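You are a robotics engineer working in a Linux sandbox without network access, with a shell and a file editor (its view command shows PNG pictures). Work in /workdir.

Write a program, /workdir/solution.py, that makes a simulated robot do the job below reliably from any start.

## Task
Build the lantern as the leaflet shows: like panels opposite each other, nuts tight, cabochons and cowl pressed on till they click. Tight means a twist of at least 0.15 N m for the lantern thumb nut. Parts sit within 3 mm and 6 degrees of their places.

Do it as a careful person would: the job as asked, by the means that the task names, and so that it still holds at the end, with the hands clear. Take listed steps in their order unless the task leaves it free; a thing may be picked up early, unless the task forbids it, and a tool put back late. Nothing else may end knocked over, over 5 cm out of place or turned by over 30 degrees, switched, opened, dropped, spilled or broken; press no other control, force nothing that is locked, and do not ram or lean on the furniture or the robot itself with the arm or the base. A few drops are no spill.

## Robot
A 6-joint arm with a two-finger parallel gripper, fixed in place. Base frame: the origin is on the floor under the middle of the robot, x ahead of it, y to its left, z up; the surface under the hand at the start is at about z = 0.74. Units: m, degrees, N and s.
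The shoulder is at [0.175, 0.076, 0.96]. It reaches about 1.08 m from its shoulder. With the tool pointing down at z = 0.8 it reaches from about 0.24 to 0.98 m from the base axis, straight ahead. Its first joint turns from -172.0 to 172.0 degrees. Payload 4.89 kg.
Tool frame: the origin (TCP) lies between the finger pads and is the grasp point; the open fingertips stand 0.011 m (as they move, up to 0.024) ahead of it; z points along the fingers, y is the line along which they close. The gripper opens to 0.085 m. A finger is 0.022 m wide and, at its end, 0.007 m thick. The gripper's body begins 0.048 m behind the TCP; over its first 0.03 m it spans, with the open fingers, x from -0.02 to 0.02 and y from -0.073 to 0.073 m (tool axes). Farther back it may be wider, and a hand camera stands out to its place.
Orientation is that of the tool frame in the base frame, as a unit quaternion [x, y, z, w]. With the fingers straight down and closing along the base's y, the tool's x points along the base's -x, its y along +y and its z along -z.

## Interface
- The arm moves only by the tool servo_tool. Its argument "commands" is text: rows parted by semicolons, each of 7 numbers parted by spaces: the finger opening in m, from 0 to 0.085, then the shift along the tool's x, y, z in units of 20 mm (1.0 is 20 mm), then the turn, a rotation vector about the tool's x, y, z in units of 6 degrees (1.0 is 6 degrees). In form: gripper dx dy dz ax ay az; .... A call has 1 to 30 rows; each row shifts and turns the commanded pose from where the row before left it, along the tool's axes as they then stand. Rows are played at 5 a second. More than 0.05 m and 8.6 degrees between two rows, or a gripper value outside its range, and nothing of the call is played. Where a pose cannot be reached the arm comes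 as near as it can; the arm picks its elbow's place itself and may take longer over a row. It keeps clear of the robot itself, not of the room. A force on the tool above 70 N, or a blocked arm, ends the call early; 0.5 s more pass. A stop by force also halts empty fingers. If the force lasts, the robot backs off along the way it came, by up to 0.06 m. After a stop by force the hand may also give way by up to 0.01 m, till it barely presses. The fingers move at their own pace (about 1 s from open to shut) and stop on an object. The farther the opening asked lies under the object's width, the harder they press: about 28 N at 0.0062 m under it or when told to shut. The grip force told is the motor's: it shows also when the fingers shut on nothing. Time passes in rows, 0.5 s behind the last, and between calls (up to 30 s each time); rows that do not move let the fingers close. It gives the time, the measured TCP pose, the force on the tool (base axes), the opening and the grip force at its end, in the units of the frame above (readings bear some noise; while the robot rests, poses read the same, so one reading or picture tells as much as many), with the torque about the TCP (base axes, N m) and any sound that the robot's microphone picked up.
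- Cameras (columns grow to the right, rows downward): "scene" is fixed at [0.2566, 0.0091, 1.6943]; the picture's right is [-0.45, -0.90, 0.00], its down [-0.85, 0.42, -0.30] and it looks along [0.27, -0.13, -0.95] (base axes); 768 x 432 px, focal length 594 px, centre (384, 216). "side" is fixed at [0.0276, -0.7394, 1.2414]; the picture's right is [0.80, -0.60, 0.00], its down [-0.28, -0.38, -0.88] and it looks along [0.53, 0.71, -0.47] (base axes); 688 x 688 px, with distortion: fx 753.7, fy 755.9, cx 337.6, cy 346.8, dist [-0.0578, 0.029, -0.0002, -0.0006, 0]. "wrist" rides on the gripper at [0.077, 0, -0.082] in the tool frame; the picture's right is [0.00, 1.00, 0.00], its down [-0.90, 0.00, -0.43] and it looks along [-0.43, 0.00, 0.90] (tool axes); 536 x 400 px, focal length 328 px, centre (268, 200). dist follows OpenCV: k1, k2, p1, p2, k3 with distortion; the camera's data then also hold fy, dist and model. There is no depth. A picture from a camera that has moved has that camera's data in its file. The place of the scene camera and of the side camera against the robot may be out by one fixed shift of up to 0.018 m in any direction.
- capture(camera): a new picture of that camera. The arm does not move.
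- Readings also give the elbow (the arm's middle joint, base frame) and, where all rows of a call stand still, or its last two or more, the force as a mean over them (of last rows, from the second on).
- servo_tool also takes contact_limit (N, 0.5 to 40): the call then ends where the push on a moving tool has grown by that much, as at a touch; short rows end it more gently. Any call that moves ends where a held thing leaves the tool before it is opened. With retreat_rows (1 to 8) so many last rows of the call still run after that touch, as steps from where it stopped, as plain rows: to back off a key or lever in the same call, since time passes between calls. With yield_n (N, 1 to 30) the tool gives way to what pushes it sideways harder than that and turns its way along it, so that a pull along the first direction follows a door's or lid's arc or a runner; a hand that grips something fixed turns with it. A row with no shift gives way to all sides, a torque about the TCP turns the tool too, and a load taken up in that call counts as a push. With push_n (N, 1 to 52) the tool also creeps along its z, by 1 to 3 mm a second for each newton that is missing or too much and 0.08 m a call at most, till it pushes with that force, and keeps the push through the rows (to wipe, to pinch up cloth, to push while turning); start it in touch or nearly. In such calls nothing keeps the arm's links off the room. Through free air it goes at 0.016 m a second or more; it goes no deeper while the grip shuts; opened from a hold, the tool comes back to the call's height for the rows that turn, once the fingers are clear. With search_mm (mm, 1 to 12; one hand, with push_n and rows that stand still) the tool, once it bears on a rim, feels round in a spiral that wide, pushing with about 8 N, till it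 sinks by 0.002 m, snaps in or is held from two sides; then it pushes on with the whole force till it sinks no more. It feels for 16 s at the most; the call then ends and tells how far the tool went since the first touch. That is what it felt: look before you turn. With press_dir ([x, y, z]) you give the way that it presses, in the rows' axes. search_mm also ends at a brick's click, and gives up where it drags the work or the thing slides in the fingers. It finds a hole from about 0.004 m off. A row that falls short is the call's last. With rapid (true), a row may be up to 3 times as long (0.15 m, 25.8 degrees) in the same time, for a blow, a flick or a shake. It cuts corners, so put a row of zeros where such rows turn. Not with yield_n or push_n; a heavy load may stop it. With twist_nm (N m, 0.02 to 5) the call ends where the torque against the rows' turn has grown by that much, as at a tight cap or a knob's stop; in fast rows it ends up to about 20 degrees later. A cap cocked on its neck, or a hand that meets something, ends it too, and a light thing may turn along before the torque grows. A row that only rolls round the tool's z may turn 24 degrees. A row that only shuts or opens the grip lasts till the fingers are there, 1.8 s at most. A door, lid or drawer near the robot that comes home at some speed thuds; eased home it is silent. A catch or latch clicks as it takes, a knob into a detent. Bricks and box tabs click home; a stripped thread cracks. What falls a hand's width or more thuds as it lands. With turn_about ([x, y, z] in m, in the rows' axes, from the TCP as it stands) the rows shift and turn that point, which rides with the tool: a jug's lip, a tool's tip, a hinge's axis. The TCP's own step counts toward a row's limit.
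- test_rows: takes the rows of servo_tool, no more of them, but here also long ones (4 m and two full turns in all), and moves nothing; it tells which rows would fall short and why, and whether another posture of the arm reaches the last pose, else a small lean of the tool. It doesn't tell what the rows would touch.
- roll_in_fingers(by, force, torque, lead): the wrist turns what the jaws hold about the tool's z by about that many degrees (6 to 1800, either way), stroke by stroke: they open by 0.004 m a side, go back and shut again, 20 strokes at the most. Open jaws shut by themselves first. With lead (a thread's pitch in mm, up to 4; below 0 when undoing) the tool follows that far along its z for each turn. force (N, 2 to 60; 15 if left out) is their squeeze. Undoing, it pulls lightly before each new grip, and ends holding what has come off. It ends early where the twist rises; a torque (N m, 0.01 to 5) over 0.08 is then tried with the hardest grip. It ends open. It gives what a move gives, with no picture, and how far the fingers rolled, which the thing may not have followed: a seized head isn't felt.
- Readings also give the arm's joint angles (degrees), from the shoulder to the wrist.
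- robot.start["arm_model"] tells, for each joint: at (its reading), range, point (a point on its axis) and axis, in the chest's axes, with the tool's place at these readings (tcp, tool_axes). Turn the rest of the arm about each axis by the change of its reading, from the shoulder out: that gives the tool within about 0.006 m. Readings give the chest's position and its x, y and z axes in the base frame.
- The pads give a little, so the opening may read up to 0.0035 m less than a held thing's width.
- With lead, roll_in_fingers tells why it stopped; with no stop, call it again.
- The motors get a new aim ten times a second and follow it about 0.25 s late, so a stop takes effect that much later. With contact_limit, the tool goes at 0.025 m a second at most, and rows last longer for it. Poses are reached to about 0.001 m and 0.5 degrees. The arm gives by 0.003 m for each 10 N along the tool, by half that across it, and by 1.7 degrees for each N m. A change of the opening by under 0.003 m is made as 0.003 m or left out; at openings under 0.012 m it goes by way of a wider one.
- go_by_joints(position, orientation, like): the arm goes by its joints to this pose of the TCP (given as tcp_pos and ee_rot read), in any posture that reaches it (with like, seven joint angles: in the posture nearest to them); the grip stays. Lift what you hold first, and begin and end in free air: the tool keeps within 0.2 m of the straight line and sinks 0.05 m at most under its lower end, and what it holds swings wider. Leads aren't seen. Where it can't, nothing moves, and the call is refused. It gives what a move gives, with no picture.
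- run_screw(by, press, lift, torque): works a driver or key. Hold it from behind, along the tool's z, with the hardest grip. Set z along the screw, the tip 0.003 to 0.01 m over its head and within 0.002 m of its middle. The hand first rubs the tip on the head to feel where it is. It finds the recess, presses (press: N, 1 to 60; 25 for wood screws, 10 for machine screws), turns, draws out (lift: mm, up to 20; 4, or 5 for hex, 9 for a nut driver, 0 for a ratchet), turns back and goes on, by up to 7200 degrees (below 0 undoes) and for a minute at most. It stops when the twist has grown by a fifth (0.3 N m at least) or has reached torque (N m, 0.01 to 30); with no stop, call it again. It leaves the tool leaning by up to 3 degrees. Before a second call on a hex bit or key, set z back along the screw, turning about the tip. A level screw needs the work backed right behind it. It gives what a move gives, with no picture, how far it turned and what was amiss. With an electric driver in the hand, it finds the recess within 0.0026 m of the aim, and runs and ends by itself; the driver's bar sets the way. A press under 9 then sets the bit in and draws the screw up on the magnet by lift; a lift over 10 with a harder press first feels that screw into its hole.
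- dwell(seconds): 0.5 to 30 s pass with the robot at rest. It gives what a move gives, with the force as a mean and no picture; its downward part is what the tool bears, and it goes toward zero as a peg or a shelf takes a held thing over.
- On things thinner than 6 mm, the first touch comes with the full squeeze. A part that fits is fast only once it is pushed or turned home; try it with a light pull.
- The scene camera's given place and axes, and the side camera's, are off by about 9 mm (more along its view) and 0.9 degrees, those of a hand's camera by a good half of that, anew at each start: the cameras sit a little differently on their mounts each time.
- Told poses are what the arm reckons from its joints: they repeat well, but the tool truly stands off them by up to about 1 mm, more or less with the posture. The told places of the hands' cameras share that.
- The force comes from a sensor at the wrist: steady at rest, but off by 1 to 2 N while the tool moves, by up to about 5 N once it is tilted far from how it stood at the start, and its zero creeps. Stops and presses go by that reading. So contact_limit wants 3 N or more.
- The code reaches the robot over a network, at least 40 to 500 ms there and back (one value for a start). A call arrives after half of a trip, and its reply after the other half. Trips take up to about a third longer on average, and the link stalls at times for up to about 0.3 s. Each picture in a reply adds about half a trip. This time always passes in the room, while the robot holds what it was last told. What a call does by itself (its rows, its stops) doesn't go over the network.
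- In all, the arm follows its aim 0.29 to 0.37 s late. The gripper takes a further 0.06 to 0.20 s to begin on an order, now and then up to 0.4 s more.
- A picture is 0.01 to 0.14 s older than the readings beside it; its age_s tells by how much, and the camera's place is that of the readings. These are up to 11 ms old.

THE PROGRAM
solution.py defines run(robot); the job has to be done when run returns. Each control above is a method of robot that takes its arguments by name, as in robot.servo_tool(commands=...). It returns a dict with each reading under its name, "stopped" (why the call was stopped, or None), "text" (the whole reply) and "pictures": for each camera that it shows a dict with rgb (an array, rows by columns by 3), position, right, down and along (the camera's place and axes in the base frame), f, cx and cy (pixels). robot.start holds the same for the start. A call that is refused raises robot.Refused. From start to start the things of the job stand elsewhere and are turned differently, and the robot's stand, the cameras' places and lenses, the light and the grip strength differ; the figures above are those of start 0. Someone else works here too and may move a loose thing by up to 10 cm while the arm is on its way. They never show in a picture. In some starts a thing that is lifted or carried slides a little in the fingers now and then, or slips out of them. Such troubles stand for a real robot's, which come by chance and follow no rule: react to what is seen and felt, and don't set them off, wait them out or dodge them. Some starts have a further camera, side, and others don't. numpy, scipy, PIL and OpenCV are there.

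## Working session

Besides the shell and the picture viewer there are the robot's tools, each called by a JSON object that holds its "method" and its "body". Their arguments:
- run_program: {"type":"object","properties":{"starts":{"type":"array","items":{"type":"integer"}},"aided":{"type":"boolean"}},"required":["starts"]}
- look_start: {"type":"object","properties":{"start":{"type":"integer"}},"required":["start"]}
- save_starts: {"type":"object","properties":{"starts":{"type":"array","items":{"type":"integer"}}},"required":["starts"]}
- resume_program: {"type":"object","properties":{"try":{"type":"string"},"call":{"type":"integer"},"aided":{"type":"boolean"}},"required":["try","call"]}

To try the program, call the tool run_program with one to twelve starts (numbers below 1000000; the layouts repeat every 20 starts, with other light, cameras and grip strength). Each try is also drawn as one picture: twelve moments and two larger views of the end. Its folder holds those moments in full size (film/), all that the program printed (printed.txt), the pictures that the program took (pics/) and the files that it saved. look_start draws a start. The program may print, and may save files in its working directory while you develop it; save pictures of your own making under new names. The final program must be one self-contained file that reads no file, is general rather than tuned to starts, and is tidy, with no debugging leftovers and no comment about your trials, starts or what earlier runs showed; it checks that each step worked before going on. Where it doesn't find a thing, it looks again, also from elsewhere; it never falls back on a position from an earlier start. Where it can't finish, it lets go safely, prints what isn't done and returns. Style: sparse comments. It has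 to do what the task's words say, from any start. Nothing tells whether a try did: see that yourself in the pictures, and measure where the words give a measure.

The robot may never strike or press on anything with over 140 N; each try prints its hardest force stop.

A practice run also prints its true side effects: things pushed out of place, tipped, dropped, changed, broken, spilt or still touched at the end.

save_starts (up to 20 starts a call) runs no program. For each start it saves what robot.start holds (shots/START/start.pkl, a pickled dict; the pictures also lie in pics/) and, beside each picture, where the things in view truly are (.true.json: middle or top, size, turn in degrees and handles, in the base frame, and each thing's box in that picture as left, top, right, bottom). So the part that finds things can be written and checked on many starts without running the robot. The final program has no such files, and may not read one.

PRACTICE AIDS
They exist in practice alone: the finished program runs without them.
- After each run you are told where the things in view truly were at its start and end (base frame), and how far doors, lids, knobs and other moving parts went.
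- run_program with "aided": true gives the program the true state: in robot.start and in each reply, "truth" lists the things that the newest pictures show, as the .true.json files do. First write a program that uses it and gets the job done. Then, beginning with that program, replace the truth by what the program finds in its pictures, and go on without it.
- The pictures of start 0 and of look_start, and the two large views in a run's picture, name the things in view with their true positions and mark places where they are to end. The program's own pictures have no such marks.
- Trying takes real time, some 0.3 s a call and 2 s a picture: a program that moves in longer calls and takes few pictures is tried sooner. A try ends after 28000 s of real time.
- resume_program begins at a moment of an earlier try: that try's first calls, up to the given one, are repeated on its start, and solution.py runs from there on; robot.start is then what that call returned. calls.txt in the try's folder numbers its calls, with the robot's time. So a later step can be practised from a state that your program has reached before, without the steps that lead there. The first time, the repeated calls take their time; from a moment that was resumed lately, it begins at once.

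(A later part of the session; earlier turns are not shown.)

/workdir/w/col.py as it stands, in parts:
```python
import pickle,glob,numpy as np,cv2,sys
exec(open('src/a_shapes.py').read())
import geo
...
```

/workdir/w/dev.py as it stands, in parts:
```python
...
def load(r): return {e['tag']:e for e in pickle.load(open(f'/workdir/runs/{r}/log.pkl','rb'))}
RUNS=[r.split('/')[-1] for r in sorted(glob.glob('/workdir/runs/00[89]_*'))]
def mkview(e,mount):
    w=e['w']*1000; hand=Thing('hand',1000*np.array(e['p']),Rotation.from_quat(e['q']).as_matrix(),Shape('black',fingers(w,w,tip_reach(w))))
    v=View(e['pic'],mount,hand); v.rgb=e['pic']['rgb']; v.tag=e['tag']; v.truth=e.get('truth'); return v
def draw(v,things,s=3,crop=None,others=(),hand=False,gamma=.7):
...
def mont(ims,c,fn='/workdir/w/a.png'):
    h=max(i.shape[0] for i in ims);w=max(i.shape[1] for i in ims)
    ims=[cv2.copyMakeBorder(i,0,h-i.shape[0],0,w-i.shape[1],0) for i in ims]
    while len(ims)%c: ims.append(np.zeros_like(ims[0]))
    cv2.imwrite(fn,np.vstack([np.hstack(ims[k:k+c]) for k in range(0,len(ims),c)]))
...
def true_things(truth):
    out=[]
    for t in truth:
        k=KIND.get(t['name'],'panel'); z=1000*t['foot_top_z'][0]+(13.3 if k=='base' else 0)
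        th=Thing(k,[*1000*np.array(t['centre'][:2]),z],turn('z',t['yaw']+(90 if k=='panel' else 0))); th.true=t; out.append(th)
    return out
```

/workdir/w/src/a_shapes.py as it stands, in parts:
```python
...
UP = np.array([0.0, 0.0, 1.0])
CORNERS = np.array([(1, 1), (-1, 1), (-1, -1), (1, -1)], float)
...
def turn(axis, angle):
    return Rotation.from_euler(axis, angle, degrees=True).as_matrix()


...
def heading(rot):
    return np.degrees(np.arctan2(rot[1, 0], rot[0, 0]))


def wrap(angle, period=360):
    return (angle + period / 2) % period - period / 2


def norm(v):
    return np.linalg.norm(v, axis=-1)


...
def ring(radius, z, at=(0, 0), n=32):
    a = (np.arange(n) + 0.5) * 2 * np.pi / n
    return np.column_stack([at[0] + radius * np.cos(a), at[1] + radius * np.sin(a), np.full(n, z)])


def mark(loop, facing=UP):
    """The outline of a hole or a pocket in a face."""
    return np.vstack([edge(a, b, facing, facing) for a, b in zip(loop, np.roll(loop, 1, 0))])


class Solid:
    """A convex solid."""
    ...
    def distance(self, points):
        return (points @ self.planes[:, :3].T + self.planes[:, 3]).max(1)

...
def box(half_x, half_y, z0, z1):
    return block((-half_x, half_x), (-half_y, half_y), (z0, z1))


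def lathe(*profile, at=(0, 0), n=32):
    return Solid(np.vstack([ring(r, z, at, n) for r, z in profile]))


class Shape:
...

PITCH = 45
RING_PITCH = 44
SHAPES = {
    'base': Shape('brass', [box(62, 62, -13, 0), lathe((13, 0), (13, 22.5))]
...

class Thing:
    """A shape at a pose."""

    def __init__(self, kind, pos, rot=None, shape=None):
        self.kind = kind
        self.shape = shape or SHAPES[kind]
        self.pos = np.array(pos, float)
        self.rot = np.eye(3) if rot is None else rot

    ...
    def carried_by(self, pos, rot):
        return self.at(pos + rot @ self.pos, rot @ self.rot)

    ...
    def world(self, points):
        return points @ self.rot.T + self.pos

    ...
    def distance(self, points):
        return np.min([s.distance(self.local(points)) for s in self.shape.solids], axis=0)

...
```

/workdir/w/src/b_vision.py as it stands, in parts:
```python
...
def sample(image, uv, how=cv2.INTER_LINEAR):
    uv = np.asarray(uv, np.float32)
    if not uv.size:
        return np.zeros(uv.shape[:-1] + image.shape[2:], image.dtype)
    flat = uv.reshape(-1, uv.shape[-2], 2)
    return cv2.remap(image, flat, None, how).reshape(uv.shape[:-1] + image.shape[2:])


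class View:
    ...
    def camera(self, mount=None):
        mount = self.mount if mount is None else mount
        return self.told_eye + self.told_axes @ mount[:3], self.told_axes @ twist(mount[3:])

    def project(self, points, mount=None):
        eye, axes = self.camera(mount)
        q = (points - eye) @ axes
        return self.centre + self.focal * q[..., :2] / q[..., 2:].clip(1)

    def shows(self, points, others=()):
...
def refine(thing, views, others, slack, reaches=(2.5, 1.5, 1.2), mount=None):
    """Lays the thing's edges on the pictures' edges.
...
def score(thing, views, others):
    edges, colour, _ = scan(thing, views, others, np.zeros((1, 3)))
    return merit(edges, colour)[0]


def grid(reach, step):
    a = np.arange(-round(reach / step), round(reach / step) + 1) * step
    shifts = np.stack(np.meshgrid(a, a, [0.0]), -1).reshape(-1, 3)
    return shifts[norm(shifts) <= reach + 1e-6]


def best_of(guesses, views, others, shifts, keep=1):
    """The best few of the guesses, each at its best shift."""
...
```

View /workdir/w/a.png

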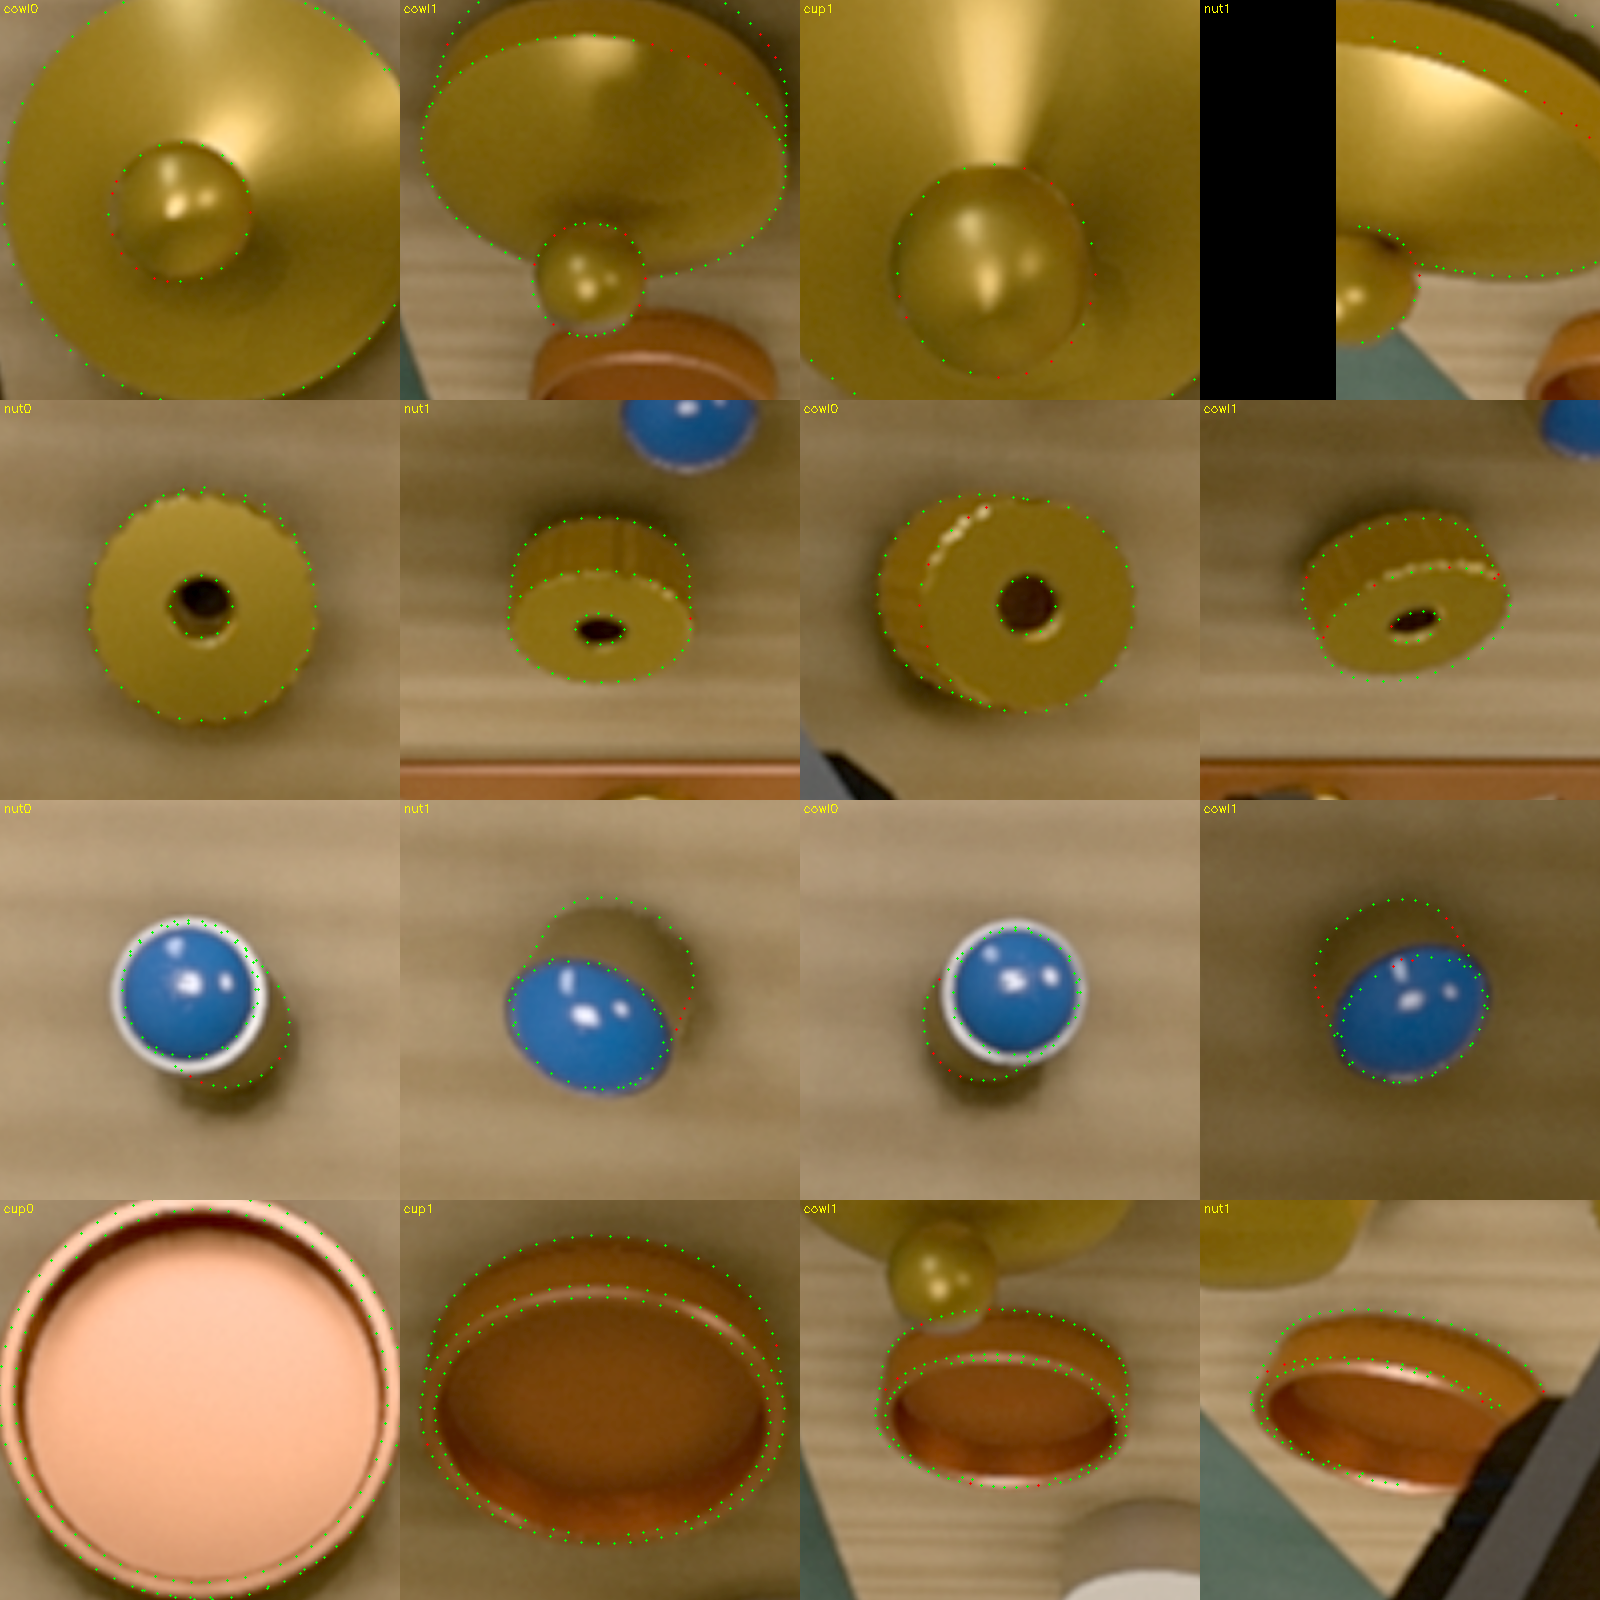

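```bash
cd /workdir/w; python - <<'E'
s=open('src/a_shapes.py').read()
a=s.index("PITCH = 45"); b=s.index("class Thing")
s=s[:a]+'''def dome(radius, height, z, start):
    angles = np.radians(np.arange(start, 86, 21))
    return lathe(*zip(radius * np.cos(angles), z + height * np.sin(angles)), n=24)


ROD_PITCH, RING_PITCH = 45, 44
PLATE, TRAY, SOCKET = 13, 14, 10
SHAPES = {
    'base': Shape('brass', [box(62, 62, -PLATE, 0), lathe((13, 0), (13, 22.5))]
                  + [lathe((2.9, 0), (2.9, 99.5), at=c * ROD_PITCH, n=12) for c in CORNERS],
                  [mark(ring(5, 22.5, n=16))] + [mark(ring(13.3, 0, c * ROD_PITCH, 4)) for c in CORNERS]),
    'cup': Shape('copper', [lathe((21.9, 10), (21.9, 19.6)), lathe((4.8, 0), (4.8, 10), n=12)], [mark(ring(20, 19.6))]),
    'light': Shape('white', [lathe((18.8, 0), (18.8, 15.6))]),
    'post': Shape('black', [box(8, 8, 0, 88)]),
    'panel': Shape('metal', [box(39.5, 0.6, 0, 83)]),
    'roof': Shape('copper', [box(58, 58, 0, 2), lathe((20.6, 2), (20.6, 22.7))],
                  [mark(ring(17, 22.7))] + [mark(ring(3.6, 2, c * ROD_PITCH, 12)) for c in CORNERS]),
    'nut': Shape('brass', [lathe((12, 5), (12, 14)), lathe((6, 0), (6, 5), n=20)],
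                 [mark(ring(3.2, 14, n=12)), mark(ring(3.2, 0, n=12), -UP)]),
    'cabochon': Shape('blue', [dome(7.1, 3.7, 11.3, 0), lathe((8, 0), (8, 11.2), n=24)]),
    'cowl': Shape('brass', [lathe((24, 7), (24, 13.4), (3, 25.5)), lathe((16.8, 0), (16.8, 7)), dome(7, 7, 31.7, -84)]),
}


'''+s[b:]
s=s.replace("PITCH = 45\nRING_PITCH = 44\n","")
open('src/a_shapes.py','w').write(s)
E
cat > t3.py <<'E'
exec(open('/workdir/w/dev.py').read())
# leaflet geometry from triangulated corners
L=load('008_start2'); mount=np.zeros(6)
V={k:mkview(L[k],mount) for k in L if k.startswith(('sv','cal'))}
b=true_things(L['svA0']['truth'])[0]
b=refine(b,list(V.values()),[],[5,5,1,0,0,3],(12,8,6,4,2.5,1.5,1.2,1.2),mount); print(b.pos,heading(b.rot),mount)
def ray(v,u):
    e,A=v.camera(); return e,A@np.r_[(np.array(u)-v.centre)/v.focal,1]
def onz(v,u,z): e,d=ray(v,u); return e+d*(z-e[2])/d[2]
print('foot',onz(V['svA1'],(172,260),740),onz(V['svA1'],(443,259),740),'back foot',onz(V['svA0'],(353,347),740),onz(V['svA2'],(253,346),740))
import json
sp=pickle.load(open('/workdir/shots/2/start.pkl','rb'))['pictures']; print(sp.keys())
cv2.imwrite('a.png',np.hstack([cv2.resize(sp['scene']['rgb'],None,fx=1.5,fy=1.5)[:,:,::-1]]))
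E
python t3.py
```

```text
[ 548.35 -101.14  753.89] 177.12077320861326 [ 1.33  6.11 -4.96  0.48  0.04  0.02]
foot [ 703.64 -300.66  740.  ] [701.5  127.75 740.  ] back foot [ 895.43 -292.99  740.  ] [892.66 124.9  740.  ]
dict_keys(['scene', 'wrist', 'side'])
```

View /workdir/w/a.png

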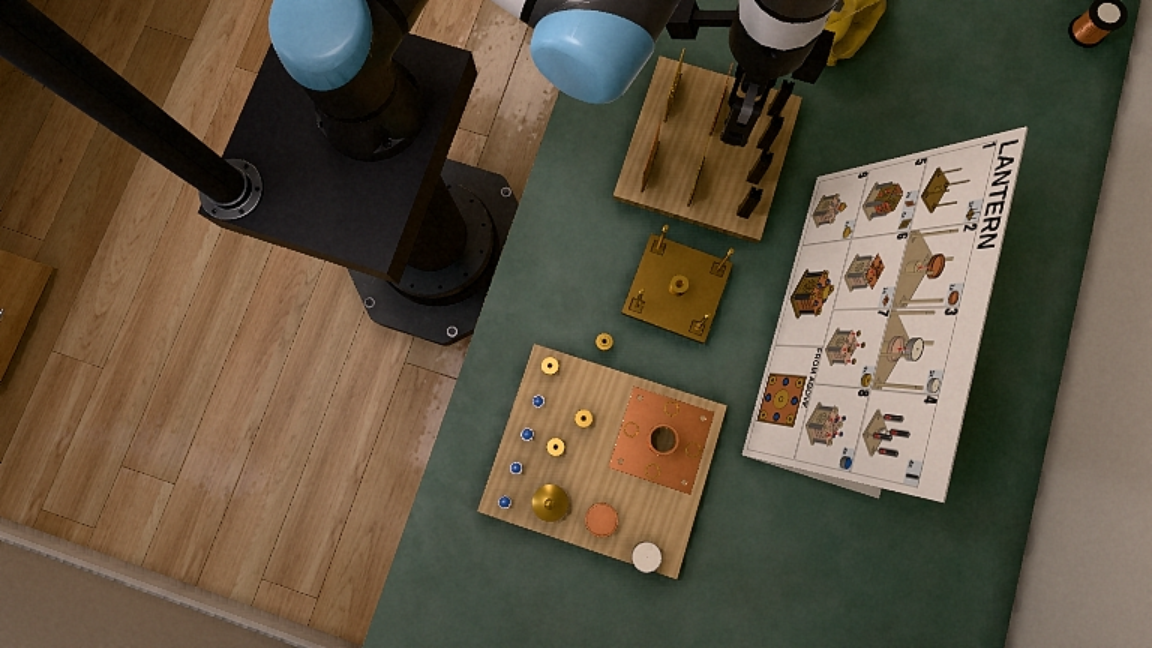

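```bash
cd /workdir/w; python - <<'E'
import pickle,numpy as np
p=pickle.load(open('/workdir/shots/2/start.pkl','rb'))['pictures']['scene']
A=np.array([p['right'],p['down'],p['along']]).T; e=np.array(p['position'])*1000
def onz(u,z): d=A@np.r_[(np.array(u)/1.5-[p['cx'],p['cy']])/p['f'],1]; return e+d*(z-e[2])/d[2]
a,b=onz((742,455),740),onz((818,177),740); print(a,b,np.linalg.norm(a-b))
for z in (960,980,1000,1020):
    c,d=onz((945,502),z),onz((1026,127),z); print(z,c,d,np.linalg.norm(c-d),np.linalg.norm(c-a))
E
cat > src/c_find.py <<'E'
# ---------------------------------------------------------------- finding things

CELL = 2.0
FIELD = np.stack(np.meshgrid(np.arange(160, 1000, CELL), np.arange(-860, 560, CELL), indexing='ij'), -1)
ANYWHERE = [1.5, 1.5, 0.4, 0, 0, 0]

# Per kind: the height and the radius at which its colour shows best, and the tilts at which it can come to rest.
LOOKS = {'base': (0, 55, ()), 'roof': (2, 50, ()), 'cowl': (15, 22, (125,)), 'cup': (10, 19, (30, 180)),
         'light': (14, 16, (90, 180)), 'nut': (11, 10, (42, 90, 180)), 'cabochon': (11, 6, (90, 135, 180)),
         'post': (65, 8, ()), 'panel': (40, 8, ())}


def coverage(views, colour, z, covered=()):
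    """A map of the level z: the share of the views that show the colour at each cell."""
    points = np.dstack([FIELD, np.full(FIELD.shape[:2], z)])
    hits, seen = np.zeros((2, *FIELD.shape[:2]), np.float32)
    for view in views:
        free = np.ones(view.size[::-1], np.uint8)
        for thing in (view.hand, *covered):
            for solid in thing.shape.solids:
                uv = view.project(thing.world(solid.corners)).clip(-5000, 5000)
                cv2.fillConvexPoly(free, cv2.convexHull(uv.round().astype(np.int32)), 0)
        free, uv = cv2.erode(free, np.ones((5, 5), np.uint8)), view.project(points)
        hits += sample(view.colours[colour] * free, uv, cv2.INTER_NEAREST)
        seen += sample(free, uv, cv2.INTER_NEAREST)
    return hits / (seen + 0.2)


def disc(radius):
    a = np.arange(-int(radius / CELL), int(radius / CELL) + 1) * CELL
    return (np.hypot(*np.meshgrid(a, a)) <= radius).astype(np.uint8)


def spots(cover, radius, most):
    """The places where the map holds a patch of about that radius, best first."""
    inner, outer = (cv2.filter2D(cover, -1, disc(r) / disc(r).sum()) for r in (radius, 1.6 * radius + 4))
    response = inner - outer
    peaks = np.argwhere((response >= cv2.dilate(response, disc(min(radius, 20) + 2))) & (response > 0.12))
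    return [FIELD[i, j] for i, j in sorted(peaks, key=lambda p: -response[p[0], p[1]])[:most]]


def outlines(mask, opening):
    mask = cv2.morphologyEx(mask.astype(np.uint8), cv2.MORPH_OPEN, disc(opening))
    contours = cv2.findContours(mask, cv2.RETR_EXTERNAL, cv2.CHAIN_APPROX_SIMPLE)[0]
    return [FIELD[c[:, 0, 1], c[:, 0, 0]].astype(np.float32) for c in sorted(contours, key=cv2.contourArea, reverse=True)]


def find_trays(views, table, covered):
    trays = []
    for outline in outlines(coverage(views, 'wood', table + TRAY, covered) > 0.55, 4):
        middle, size, angle = cv2.minAreaRect(outline)
        if 150 < min(size) and max(size) < 340 and cv2.contourArea(outline) > 0.45 * size[0] * size[1]:
            shape = Shape('wood', [box(size[0] / 2 + 1, size[1] / 2 + 1, -TRAY, 0)])
            trays.append(Thing('tray', [*middle, table + TRAY], turn('z', angle), shape))
    return trays


def find_leaflet(views, table):
    """The leaflet, as a wedge that leans back from the near edge of its white."""
    for outline in outlines(coverage(views, 'white', table) > 0.5, 4)[:1]:
        hull = cv2.approxPolyDP(cv2.convexHull(outline), 4, True)[:, 0].astype(float)
        feet = [(a, b) for a, b in zip(hull, np.roll(hull, 1, 0)) if abs(b[1] - a[1]) > 200]
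        if feet:
            a, b = sorted(min(feet, key=lambda f: f[0][0] + f[1][0]), key=lambda p: p[1])
            half = max(215, norm(b - a) / 2)
            wedge = Solid([(x, y, z) for y in (-half, half) for x, z in ((0, 0), (190, 0), (140, 265))])
            yaw = np.degrees(np.arctan2(a[0] - b[0], b[1] - a[1]))
            return [Thing('leaflet', [*(a + b) / 2, table], turn('z', yaw), Shape('white', [wedge]))]
    return []


def resting(kind, xy, rot, level):
    thing = Thing(kind, [0, 0, 0], rot)
    return thing.at([*(xy - thing.middle[:2]), level - thing.bottom])


class Bench:
    """What is known of the table and of the things on it."""

    def __init__(self):
        self.table = 740.0
        self.base = None
        self.fitted = []
        self.loose = []
        self.trays = []
        self.scenery = []

    def lantern(self):
        return [self.base] + [part.carried_by(self.base.pos, self.base.rot) for part in self.fitted] if self.base else []

    def others(self, than=None):
        return [t for t in self.lantern() + self.loose if t is not than]

    def level(self, xy):
        """The height of what a thing at xy would stand on."""
        tops = [(tray, tray.pos[2]) for tray in self.trays]
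        tops += [(t, t.pos[2] + (2 if t.kind == 'roof' else 0)) for t in self.others()
                 if t.kind in ('base', 'roof') and t.tilt < 5]
        return max([z for t, z in tops if t.distance(np.array([[*xy, z - 1]]))[0] < 0] + [self.table])

    def guesses(self, kind, xy, anyhow):
        level = self.level(xy)
        sunk = SOCKET * (kind in ('cup', 'post', 'panel') and level > self.table + 5)
        step, period = {'base': (4, 90), 'roof': (4, 90), 'post': (10, 90), 'panel': (3, 180)}.get(kind, (1, 1))
        upright = [resting(kind, xy, turn('z', a), level - sunk) for a in range(0, period, step)]
        return upright + [resting(kind, xy, turn('z', a) @ turn('y', tilt), level) for tilt in LOOKS[kind][2] * anyhow
                          for a in range(0, 1 if tilt == 180 else 360, 30)]

    def settle(self, thing, views, others, reaches=(2.5, 1.5, 1.2)):
        """Refines a pose in the ways in which such a thing is free to lie."""
        slack = np.array([2, 2, 0.5, 0, 0, 3.0 * (thing.kind in ('base', 'roof', 'post', 'panel'))])
        if thing.kind == 'panel':
            slack[3:5] = 0.2 + 3 * abs(thing.rot[:2, 0])
        elif 8 < thing.tilt < 172:
            slack[2:] = 2, 6, 6, 10
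        return refine(thing, views, others, slack, reaches)

    def identify(self, kind, xy, views, others, reach):
        """The pose of a thing of that kind near xy that best explains the views, and its score."""
        views = [v for v in views if v.shows(np.array([[*xy, self.table + 20]]))[0]]
        if not views:
            return None, 0
        rough = best_of(self.guesses(kind, xy, True), views, others, grid(reach, max(1, reach / 7)), 4)
        fine = [self.settle(t, views, others, (4, 2.5, 1.5, 1.2)) for t in rough]
        scores = [score(t, views, others) + 0.03 * (t.tilt < 5) for t in fine]
        return fine[np.argmax(scores)], max(scores)

    def find_base(self, views):
        best, best_score = None, 0.25
        for xy in spots(coverage(views, 'brass', self.table + PLATE), LOOKS['base'][1], 3):
            guesses = [Thing('base', [*xy, self.table + PLATE], turn('z', a)) for a in range(0, 90, 4)]
            guess = best_of(guesses, views, [], grid(12, 2))[0]
            base = refine(guess, views, [], [4, 4, 8, 0, 0, 3], (6, 4, 2.5, 1.5))
            if score(base, views, []) > best_score:
                best, best_score = base, score(base, views, [])
        return best

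    def find(self, kind, views, wanted):
        height, radius, _ = LOOKS[kind]
        cover = coverage(views, SHAPES[kind].colour, self.table + TRAY + height,
                         [t for t in self.others() + self.scenery if t.kind != 'roof' or kind == 'cup'])
        found = []
        for xy in spots(cover, radius, wanted + 3):
            thing, good = self.identify(kind, xy, views, self.others(), max(7, radius / 4))
            if good > 0.2:
                found.append((good, thing))
        return sorted(found, key=lambda f: -f[0])


E
cat > t4.py <<'E'
exec(open('/workdir/w/dev.py').read())
sel=sys.argv[1:] 
for r in RUNS:
    if sel and r.split('start')[1] not in sel: continue
    L=load(r); mount=np.zeros(6); V={k:mkview(L[k],mount) for k in L if k.startswith(('sv','cal'))}
    sv=[V[k] for k in('svA0','svA1','svA2','svB0','svB1','svB2')]; T=true_things(L['svA1']['truth']+L['svA0']['truth']+L['svA2']['truth'])
    B=Bench(); t0=time.time(); b=B.find_base(sv[:3]); 
    if b is None: print(r,'NO BASE'); continue
    s0=score(b,sv[:3],[]); b=b.at([*b.pos[:2],753.3])
    b=refine(b,list(V.values()),[],[8,8,1,0,0,3],(12,8,6,4,2.5,1.5,1.2,1.2),mount); B.base=b; B.table=b.pos[2]-PLATE
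    tb=[t for t in T if t.kind=='base'][0]
    print(r,'base %.2f %.2f'%(s0,score(b,sv,[])),b.pos-tb.pos,round(wrap(heading(b.rot)-heading(tb.rot),90),2),mount,'%.1fs'%(time.time()-t0))
    B.scenery=find_leaflet(sv,B.table); B.trays=find_trays(sv,B.table,[b]+B.scenery)
    print('  leaf',[(t.pos[:2],round(heading(t.rot)),round(t.shape.corners[:,1].max())) for t in B.scenery],'trays',[(2*t.shape.corners.max(0)[:2]).round() for t in B.trays])
    out=''
    for kind,n in (('roof',1),('post',4),('cowl',1),('cup',1),('light',1),('nut',4),('cabochon',4)):
        f=B.find(kind,sv,n); B.loose+=[t for _,t in f[:n]]
        out+=f' {kind}:'+','.join('%.2f'%s+('/%d'%t.tilt if t.tilt>3 else '') for s,t in f[:n])+('|'+','.join('%.2f'%s for s,t in f[n:]) if f[n:] else '')
    print(' ',out,'%.1fs'%(time.time()-t0))
    err=[(round(min([norm(u.middle[:2]-t.middle[:2]) for u in B.loose if u.kind==t.kind]+[99]),1),t.kind) for t in T if t.kind not in('base','panel')]
    print('   worst',sorted(set(err))[-3:])
    if sel: mont([draw(v,B.others()+B.trays+B.scenery,2,others=B.others(),hand=True) for v in sv[:2]+sv[3:5]],2)
E
python t4.py 2
```

```text
[ 708.89752101 -284.08198319  740.        ] [708.41461889 138.43922393 740.        ] 422.52148308132377
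960 [ 878.89188214 -281.01125115  960.        ] [876.28871956 163.97271476 960.        ] 444.99158011353427 278.0422849334587
980 [ 869.00456409 -282.869348    980.        ] [866.46794452 150.73977216 980.        ] 433.6165397220841 288.5060410589276
1000 [ 859.11724604 -284.72744485 1000.        ] [ 856.64716948  137.50682955 1000.        ] 422.2414993306338 300.2771759695714
1020 [ 849.22992799 -286.5855417  1020.        ] [ 846.82639444  124.27388694 1020.        ] 410.8664589391836 313.2083208558075
008_start2 base 0.67 0.72 [ 0.35 -0.14  0.59] 0.12 [ 1.32  6.08 -4.94  0.48  0.04  0.02] 1.6s
  leaf [(array([702., -86.]), 0, 215)] trays [array([242., 280.]), array([236., 224.])]
   roof:0.84 post:0.68,0.65,0.62,0.58 cowl:0.70|0.24,0.20 cup:0.84 light:0.81|0.81,0.81,0.81 nut:0.79,0.79,0.79,0.77|0.31,0.27 cabochon:0.77,0.76,0.73,0.72 12.5s
   worst [(np.float64(0.8), 'post'), (np.float64(0.9), 'roof'), (np.float64(83.7), 'nut')]
```

View /workdir/w/a.png

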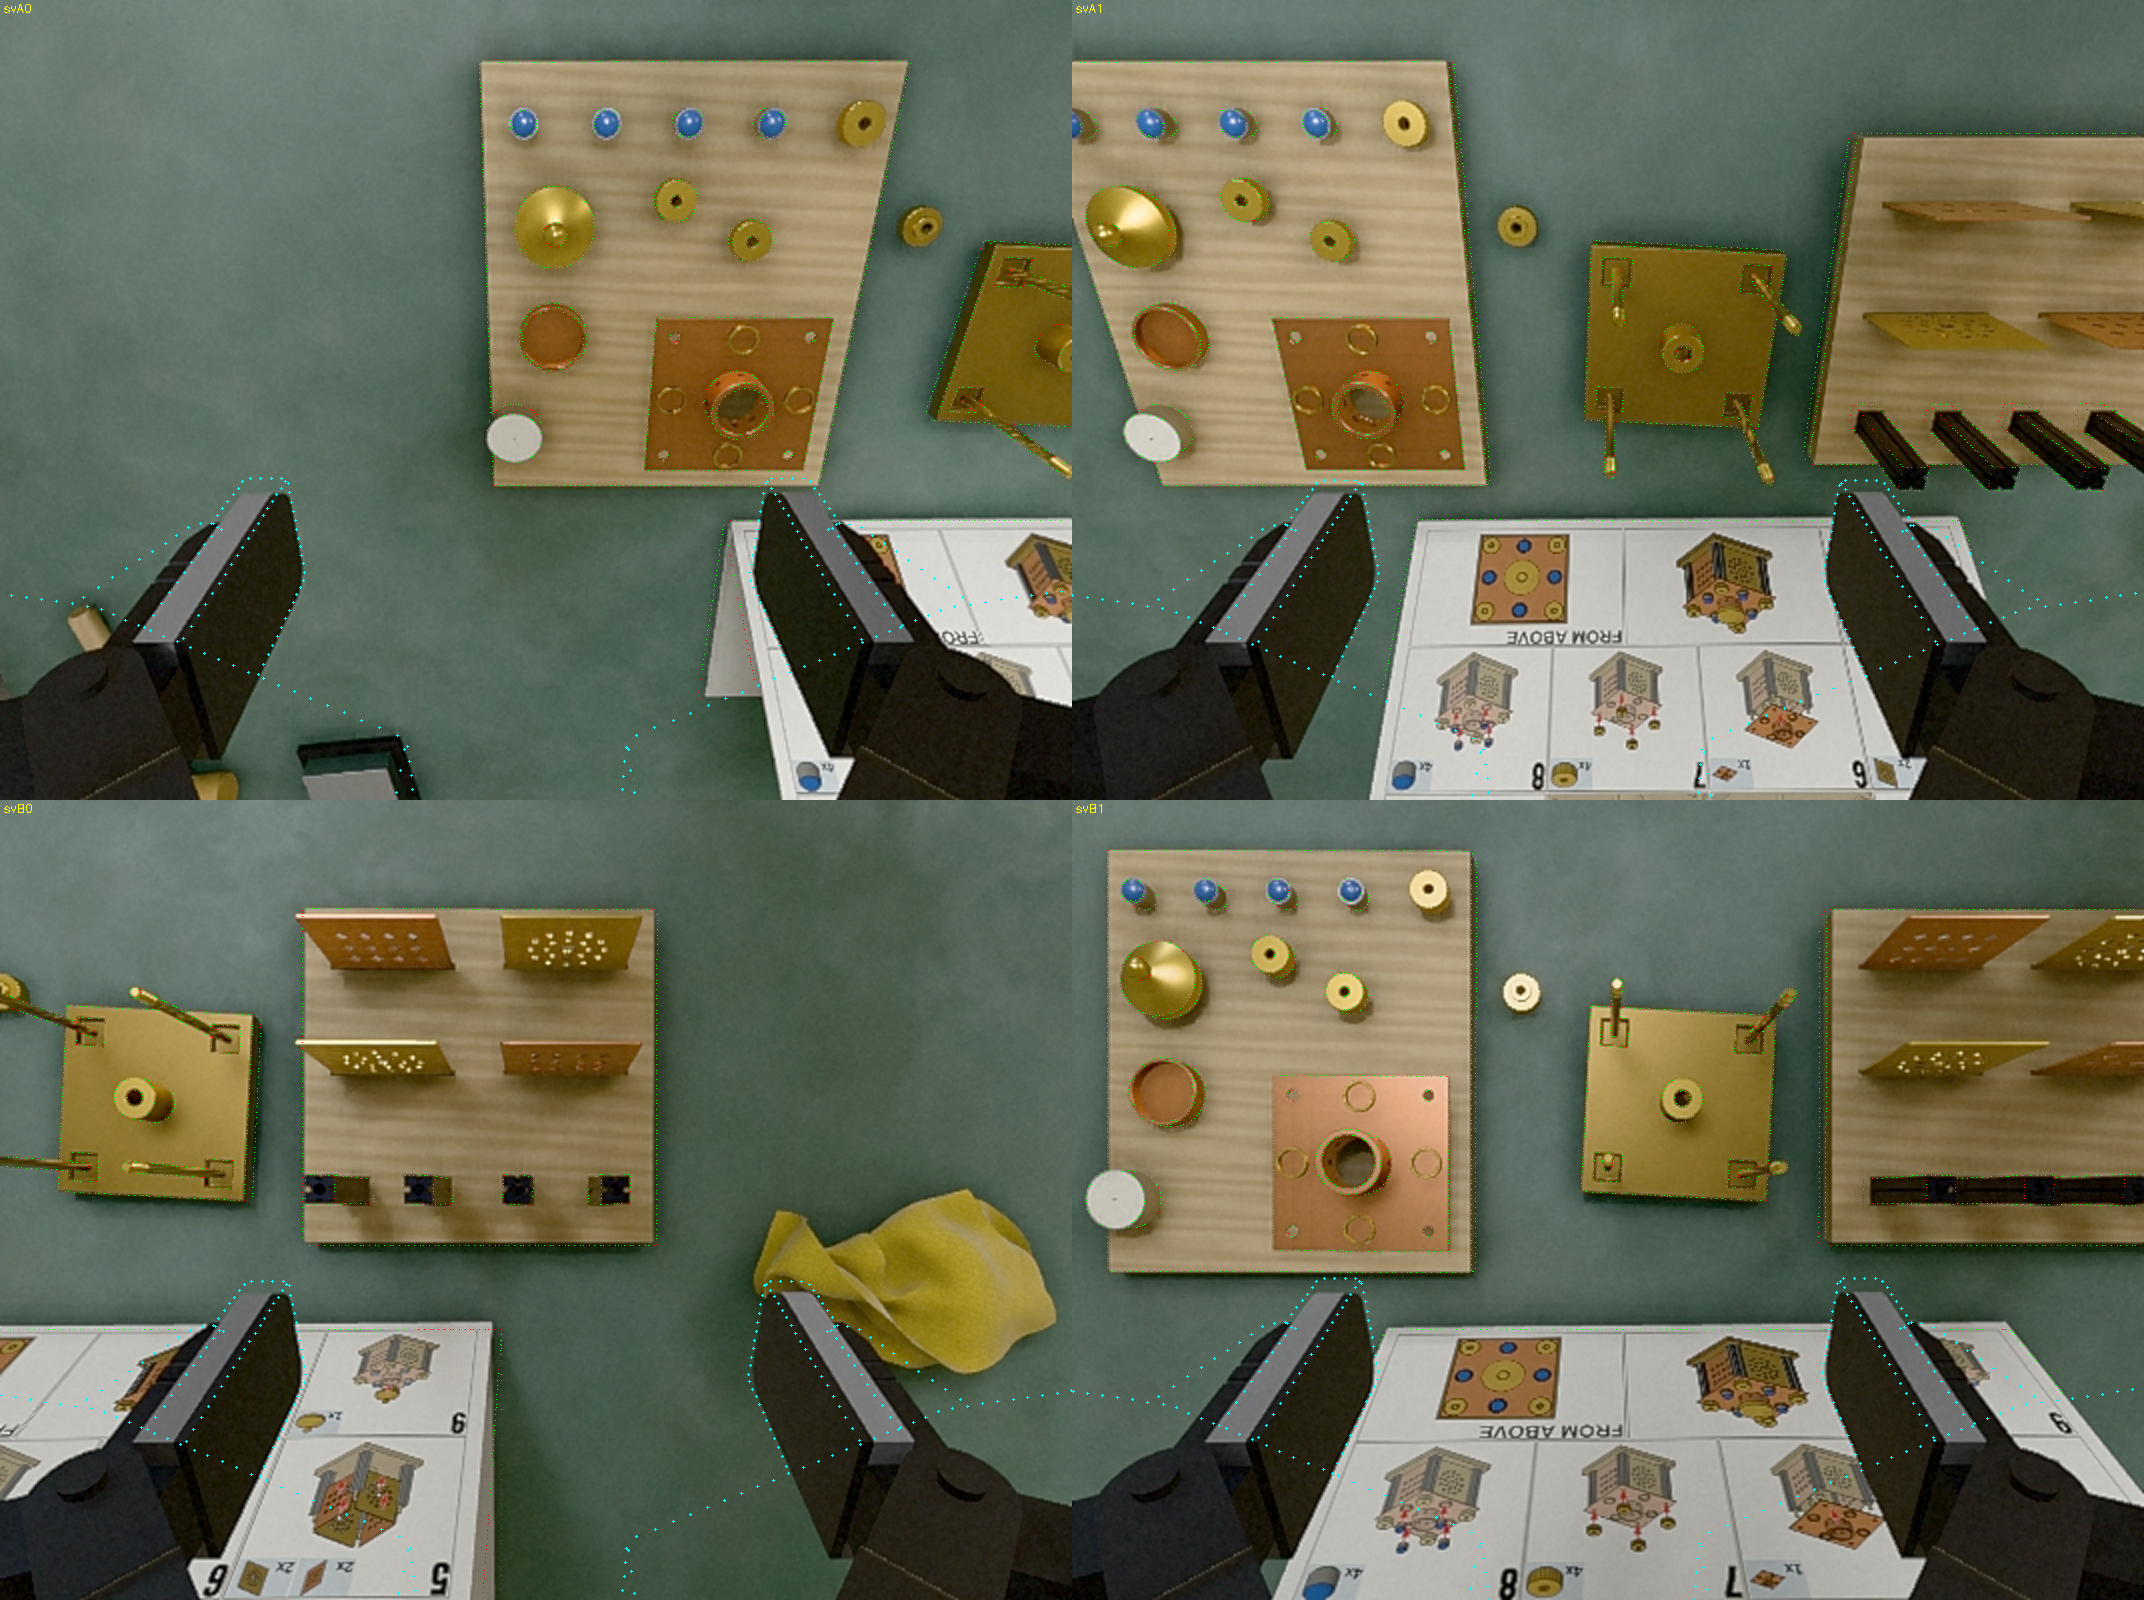

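```bash
cd /workdir/w; python - <<'E'
s=open('src/c_find.py').read()
s=s.replace("ANYWHERE = [1.5, 1.5, 0.4, 0, 0, 0]\n","")
s=s.replace("((0, 0), (190, 0), (140, 265))","((0, 0), (190, 0), (148, 260))")
s=s.replace("'panel': (40, 8, ())","'panel': (35, 24, ())")
s=s.replace("""        return [t for t in self.lantern() + self.loose if t is not than]
""","""        return [t for t in self.lantern() + self.loose + self.trays if t is not than]
""")
s=s.replace("""        tops = [(tray, tray.pos[2]) for tray in self.trays]
        tops += [(t, t.pos[2] + (2 if t.kind == 'roof' else 0)) for t in self.others()
                 if t.kind in ('base', 'roof') and t.tilt < 5]
""","""        tops = [(t, t.pos[2] + 2 * (t.kind == 'roof')) for t in self.others()
                if t.kind in ('tray', 'base', 'roof') and t.tilt < 5]
""")
s=s.replace("""        step, period = {'base': (4, 90), 'roof': (4, 90), 'post': (10, 90), 'panel': (3, 180)}.get(kind, (1, 1))
        upright = [resting(kind, xy, turn('z', a), level - sunk) for a in range(0, period, step)]
""","""        yaws = {'roof': range(0, 90, 4), 'post': range(0, 90, 10)}.get(kind, [0])
        if kind == 'panel':
            rack = min(self.trays + [self.base], key=lambda t: norm(t.pos[:2] - xy))
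            yaws = heading(rack.rot) + np.array([0, 90])
        upright = [resting(kind, xy, turn('z', a), level - sunk) for a in yaws]
""")
a=s.index("    def find(self, kind")
s=s[:a]+'''    def find(self, kind, views, wanted):
        """Up to wanted things of that kind, apart from the ones known already."""
        height, radius, _ = LOOKS[kind]
        covered = [t for t in self.others() + self.scenery if t.kind != 'tray']
        cover = np.maximum(*(coverage(views, SHAPES[kind].colour, self.table + lift + height, covered)
                             for lift in (0, TRAY)))
        found = [self.identify(kind, xy, views, self.others(), 18 if kind == 'panel' else max(7, radius / 4))
                 for xy in spots(cover, radius, wanted + 3)]
        things = []
        for thing, good in sorted(found, key=lambda f: -f[1]):
            known = things + [t for t in self.others() if t.kind == kind]
            if good > 0.2 and all(norm(thing.middle - t.middle) > max(12, radius) for t in known):
                things.append(thing); thing.good=good
        return things


'''
s=s.replace("""    peaks = np.argwhere((response >= cv2.dilate(response, disc(min(radius, 20) + 2))) & (response > 0.12))
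    return [FIELD[i, j] for i, j in sorted(peaks, key=lambda p: -response[p[0], p[1]])[:most]]
""","""    places = []
    while len(places) < most and response.max() > 0.07:
        places.append(FIELD[np.unravel_index(response.argmax(), response.shape)])
        response[norm(FIELD - places[-1]) < 1.3 * radius + 3] = 0
    return places
""")
open('src/c_find.py','w').write(s)
s=open('t4.py').read()
s=s.replace("(('roof',1),('post',4),","(('roof',1),('post',4),('panel',4),").replace("f=B.find(kind,sv,n);","f=[(t.good,t) for t in B.find(kind,sv,n)];").replace("not in('base','panel')","!='base'").replace("sorted(set(err))[-3:]","[(float(a),b) for a,b in sorted(set(err))[-3:]]").replace("print('  leaf',","if sel: print('  leaf',").replace("print(' ',out,","print(' ',out.replace('0.','.'),")
s=s.replace("B.others()+B.trays+B.scenery,2","B.others()+B.scenery,2").replace("sv[:2]+sv[3:5]],2)","sv[1:3]],2)")
open('t4.py','w').write(s)
s=open('dev.py').read().replace("+(90 if k=='panel' else 0)","")
open('dev.py','w').write(s)
E
export OMP_NUM_THREADS=1 OPENBLAS_NUM_THREADS=1; python t4.py
```

```text
008_start1 base 0.56 0.69 [-0.35  0.01  0.86] 0.02 [ 2.45 -2.82 -4.33  0.38  0.42  0.53] 2.0s
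   roof:.79 post:.70,.69,.68,.67 panel:.80,.80,.79,.78|.27 cowl:.67|.27,.24 cup:.73 light:.85|.41,.36 nut:.75,.73,.73,.73|.35,.33 cabochon:.76,.73,.73,.66 14.6s
   worst [(0.8, 'panel'), (0.9, 'roof'), (1.1, 'cup')]
008_start2 base 0.67 0.72 [ 0.35 -0.14  0.59] 0.12 [ 1.32  6.08 -4.94  0.48  0.04  0.02] 1.7s
   roof:.82 post:.76,.74,.68,.66 panel:.80,.79,.67,.27|.23,.21 cowl:.70|.28,.22 cup:.81 light:.91|.25 nut:.81,.79,.79,.77|.45,.32,.22 cabochon:.78,.77,.77,.76 15.5s
   worst [(0.8, 'roof'), (0.9, 'post'), (70.7, 'panel')]
008_start3 base 0.63 0.67 [ 0.36 -0.47  0.02] 0.33 [ 3.08  0.16 -7.67 -0.43  0.31 -0.09] 1.8s
   roof:.77 post:.73,.66,.65,.62|.43,.36 panel:.83,.82,.21 cowl:.66|.26,.24 cup:.73 light:.85|.28,.23 nut:.75,.73,.72,.72|.36,.30,.22 cabochon:.76,.74,.71,.69 13.8s
   worst [(2.1, 'cup'), (70.3, 'panel'), (70.7, 'panel')]
008_start4 base 0.64 0.73 [-0.53  0.24 -0.04] 0.39 [ 1.07 -0.71 10.05  0.39  0.19 -0.31] 1.6s
   roof:.78 post:.71,.69,.66,.64 panel:.79,.75,.46,.25|.21 cowl:.69|.25,.23 cup:.78 light:.93|.45,.24 nut:.79,.77,.77,.76|.27 cabochon:.75,.72,.70,.70 14.4s
   worst [(1.1, 'post'), (69.5, 'panel'), (69.7, 'panel')]
008_start5 base 0.64 0.73 [-2.56  6.84  0.12] 0.4 [-1.78 -5.46  1.96 -0.95 -0.39 -0.3 ] 1.8s
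   roof:.81 post:.79,.70,.42,.27 panel:.83,.81,.79,.20 cowl:.71|.22,.21 cup:.79 light:.90|.42,.21 nut:.78,.77,.76,.75|.27,.27 cabochon:.78,.78,.77,.77 14.8s
   worst [(61.1, 'post'), (66.7, 'panel'), (99.0, 'post')]
008_start6 base 0.62 0.70 [-0.14  0.63  0.32] 0.35 [-1.8  -1.64  9.13  0.01  0.51  0.22] 2.0s
   roof:.82 post:.74,.72,.71,.67 panel:.81,.26,.24,.20 cowl:.69|.23,.21 cup:.74|.26 light:.89|.26 nut:.77,.76,.76,.76|.37 cabochon:.80,.78,.77,.75 15.9s
   worst [(0.7, 'roof'), (70.8, 'panel'), (99.0, 'panel')]
009_start10 base 0.56 0.64 [-0.1   0.3  -0.25] 0.46 [-1.09 -3.29 13.33 -0.06 -0.22 -0.27] 1.8s
   roof:.76 post:.68,.68,.60,.59 panel:.78,.75,.60,.25 cowl:.62|.21,.20 cup:.69 light:.88 nut:.74,.74,.73,.73|.34,.24 cabochon:.73,.73,.70,.68 14.8s
   worst [(1.4, 'cabochon'), (1.5, 'post'), (69.9, 'panel')]
009_start11 base 0.57 0.66 [ 0.06 -0.52 -0.02] 0.11 [-2.09 -1.71 -3.46 -0.66 -0.48 -0.22] 1.7s
   roof:.75 post:.71,.67,.59,.59 panel:.74,.71,.21,.20 cowl:.61 cup:.68 light:.90|.26,.20 nut:.76,.75,.75,.72|.24,.24,.21 cabochon:.74,.71,.71,.68 14.1s
   worst [(1.2, 'cabochon'), (70.0, 'panel'), (70.5, 'panel')]
009_start12 base 0.60 0.69 [3.1  4.67 0.31] 0.4 [-3.09 -2.63  4.77  0.24  0.05 -0.2 ] 1.6s
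   roof:.72 post:.61,.35,.32 panel:.83,.76,.61,.20|.20 cowl:.59|.24 cup:.70 light:.89|.22,.20 nut:.73,.73,.72,.72|.31,.25,.20 cabochon:.73,.72,.71,.69 13.7s
   worst [(58.5, 'post'), (68.6, 'panel'), (99.0, 'post')]
009_start13 base 0.47 0.63 [-0.27  0.82  0.66] 0.19 [-4.54  1.19 -9.77 -0.21 -0.22  0.72] 1.7s
   roof:.77 post:.68,.68,.68,.65|.22,.21 panel:.80,.79,.79,.77|.25,.24,.23 cowl:.65|.21 cup:.72 light:.79 nut:.76,.73,.70,.70|.34,.24 cabochon:.72,.72,.69,.68 13.3s
   worst [(1.0, 'post'), (1.2, 'cup'), (1.6, 'cabochon')]
009_start15 base 0.67 0.71 [0.2  0.14 0.31] 0.12 [ 2.54 -0.9   6.9  -0.22  0.08 -0.18] 1.7s
   roof:.80 post:.69,.68,.66,.66 panel:.81,.80,.21 cowl:.65|.21,.21 cup:.77 light:.88 nut:.78,.76,.74,.60/44|.21 cabochon:.77,.77,.75,.70 14.8s
   worst [(1.9, 'nut'), (70.4, 'panel'), (70.5, 'panel')]
009_start19 base 0.66 0.72 [-0.16 -0.43 -0.3 ] 0.4 [-2.01 -2.78  3.47 -0.03  0.36  0.14] 1.8s
   roof:.82 post:.72,.70,.70,.65 panel:.82,.79,.25 cowl:.70|.30,.25,.24 cup:.80 light:.89|.24 nut:.78,.77,.77,.76|.39,.27,.21 cabochon:.78,.77,.76,.72 14.7s
   worst [(1.5, 'cup'), (69.0, 'panel'), (69.5, 'panel')]
009_start21 base 0.61 0.69 [0.38 0.2  0.72] 0.02 [ 2.98 -3.15 -3.94 -0.14  0.33 -0.04] 1.9s
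   roof:.79 post:.71,.69,.68,.67 panel:.82,.81,.80,.78|.25 cowl:.65|.25,.25 cup:.72|.26 light:.86 nut:.74,.74,.74,.72|.40,.27 cabochon:.76,.74,.69,.66 13.4s
   worst [(0.8, 'post'), (1.0, 'roof'), (1.8, 'cup')]
009_start7 base 0.59 0.65 [-0.44  0.71 -0.01] 0.19 [  1.54  -3.82 -10.58  -0.17  -0.5    0.34] 1.7s
   roof:.76 post:.75,.71,.68,.59|.37 panel:.81,.80,.21,.21 cowl:.67|.30,.28 cup:.75 light:.80/180|.46 nut:.72,.72,.68,.68|.22 cabochon:.76,.75,.74,.69 14.3s
   worst [(3.3, 'cup'), (70.5, 'panel'), (70.8, 'panel')]
009_start8 base 0.58 0.62 [-0.83  0.18 -0.74] 0.21 [-1.02 -2.66 -0.42 -0.44 -0.43 -0.  ] 1.6s
   roof:.76 post:.69,.68,.67,.65 panel:.81,.80,.23 cowl:.60|.32 cup:.71 light:.81 nut:.71,.70,.70,.70|.40 cabochon:.74,.70,.68,.67 13.3s
   worst [(4.1, 'cup'), (71.4, 'panel'), (71.7, 'panel')]
009_start9 base 0.68 0.72 [0.83 0.18 0.01] 0.31 [ 4.24 -0.85  3.57  0.16  0.22  0.1 ] 1.6s
   roof:.80 post:.73,.71,.66,.60 panel:.82,.79,.71 cowl:.69|.26 cup:.79 light:.92 nut:.78,.77,.76,.76|.21 cabochon:.78,.76,.75,.75 12.4s
   worst [(1.3, 'cup'), (1.5, 'post'), (70.0, 'panel')]
```

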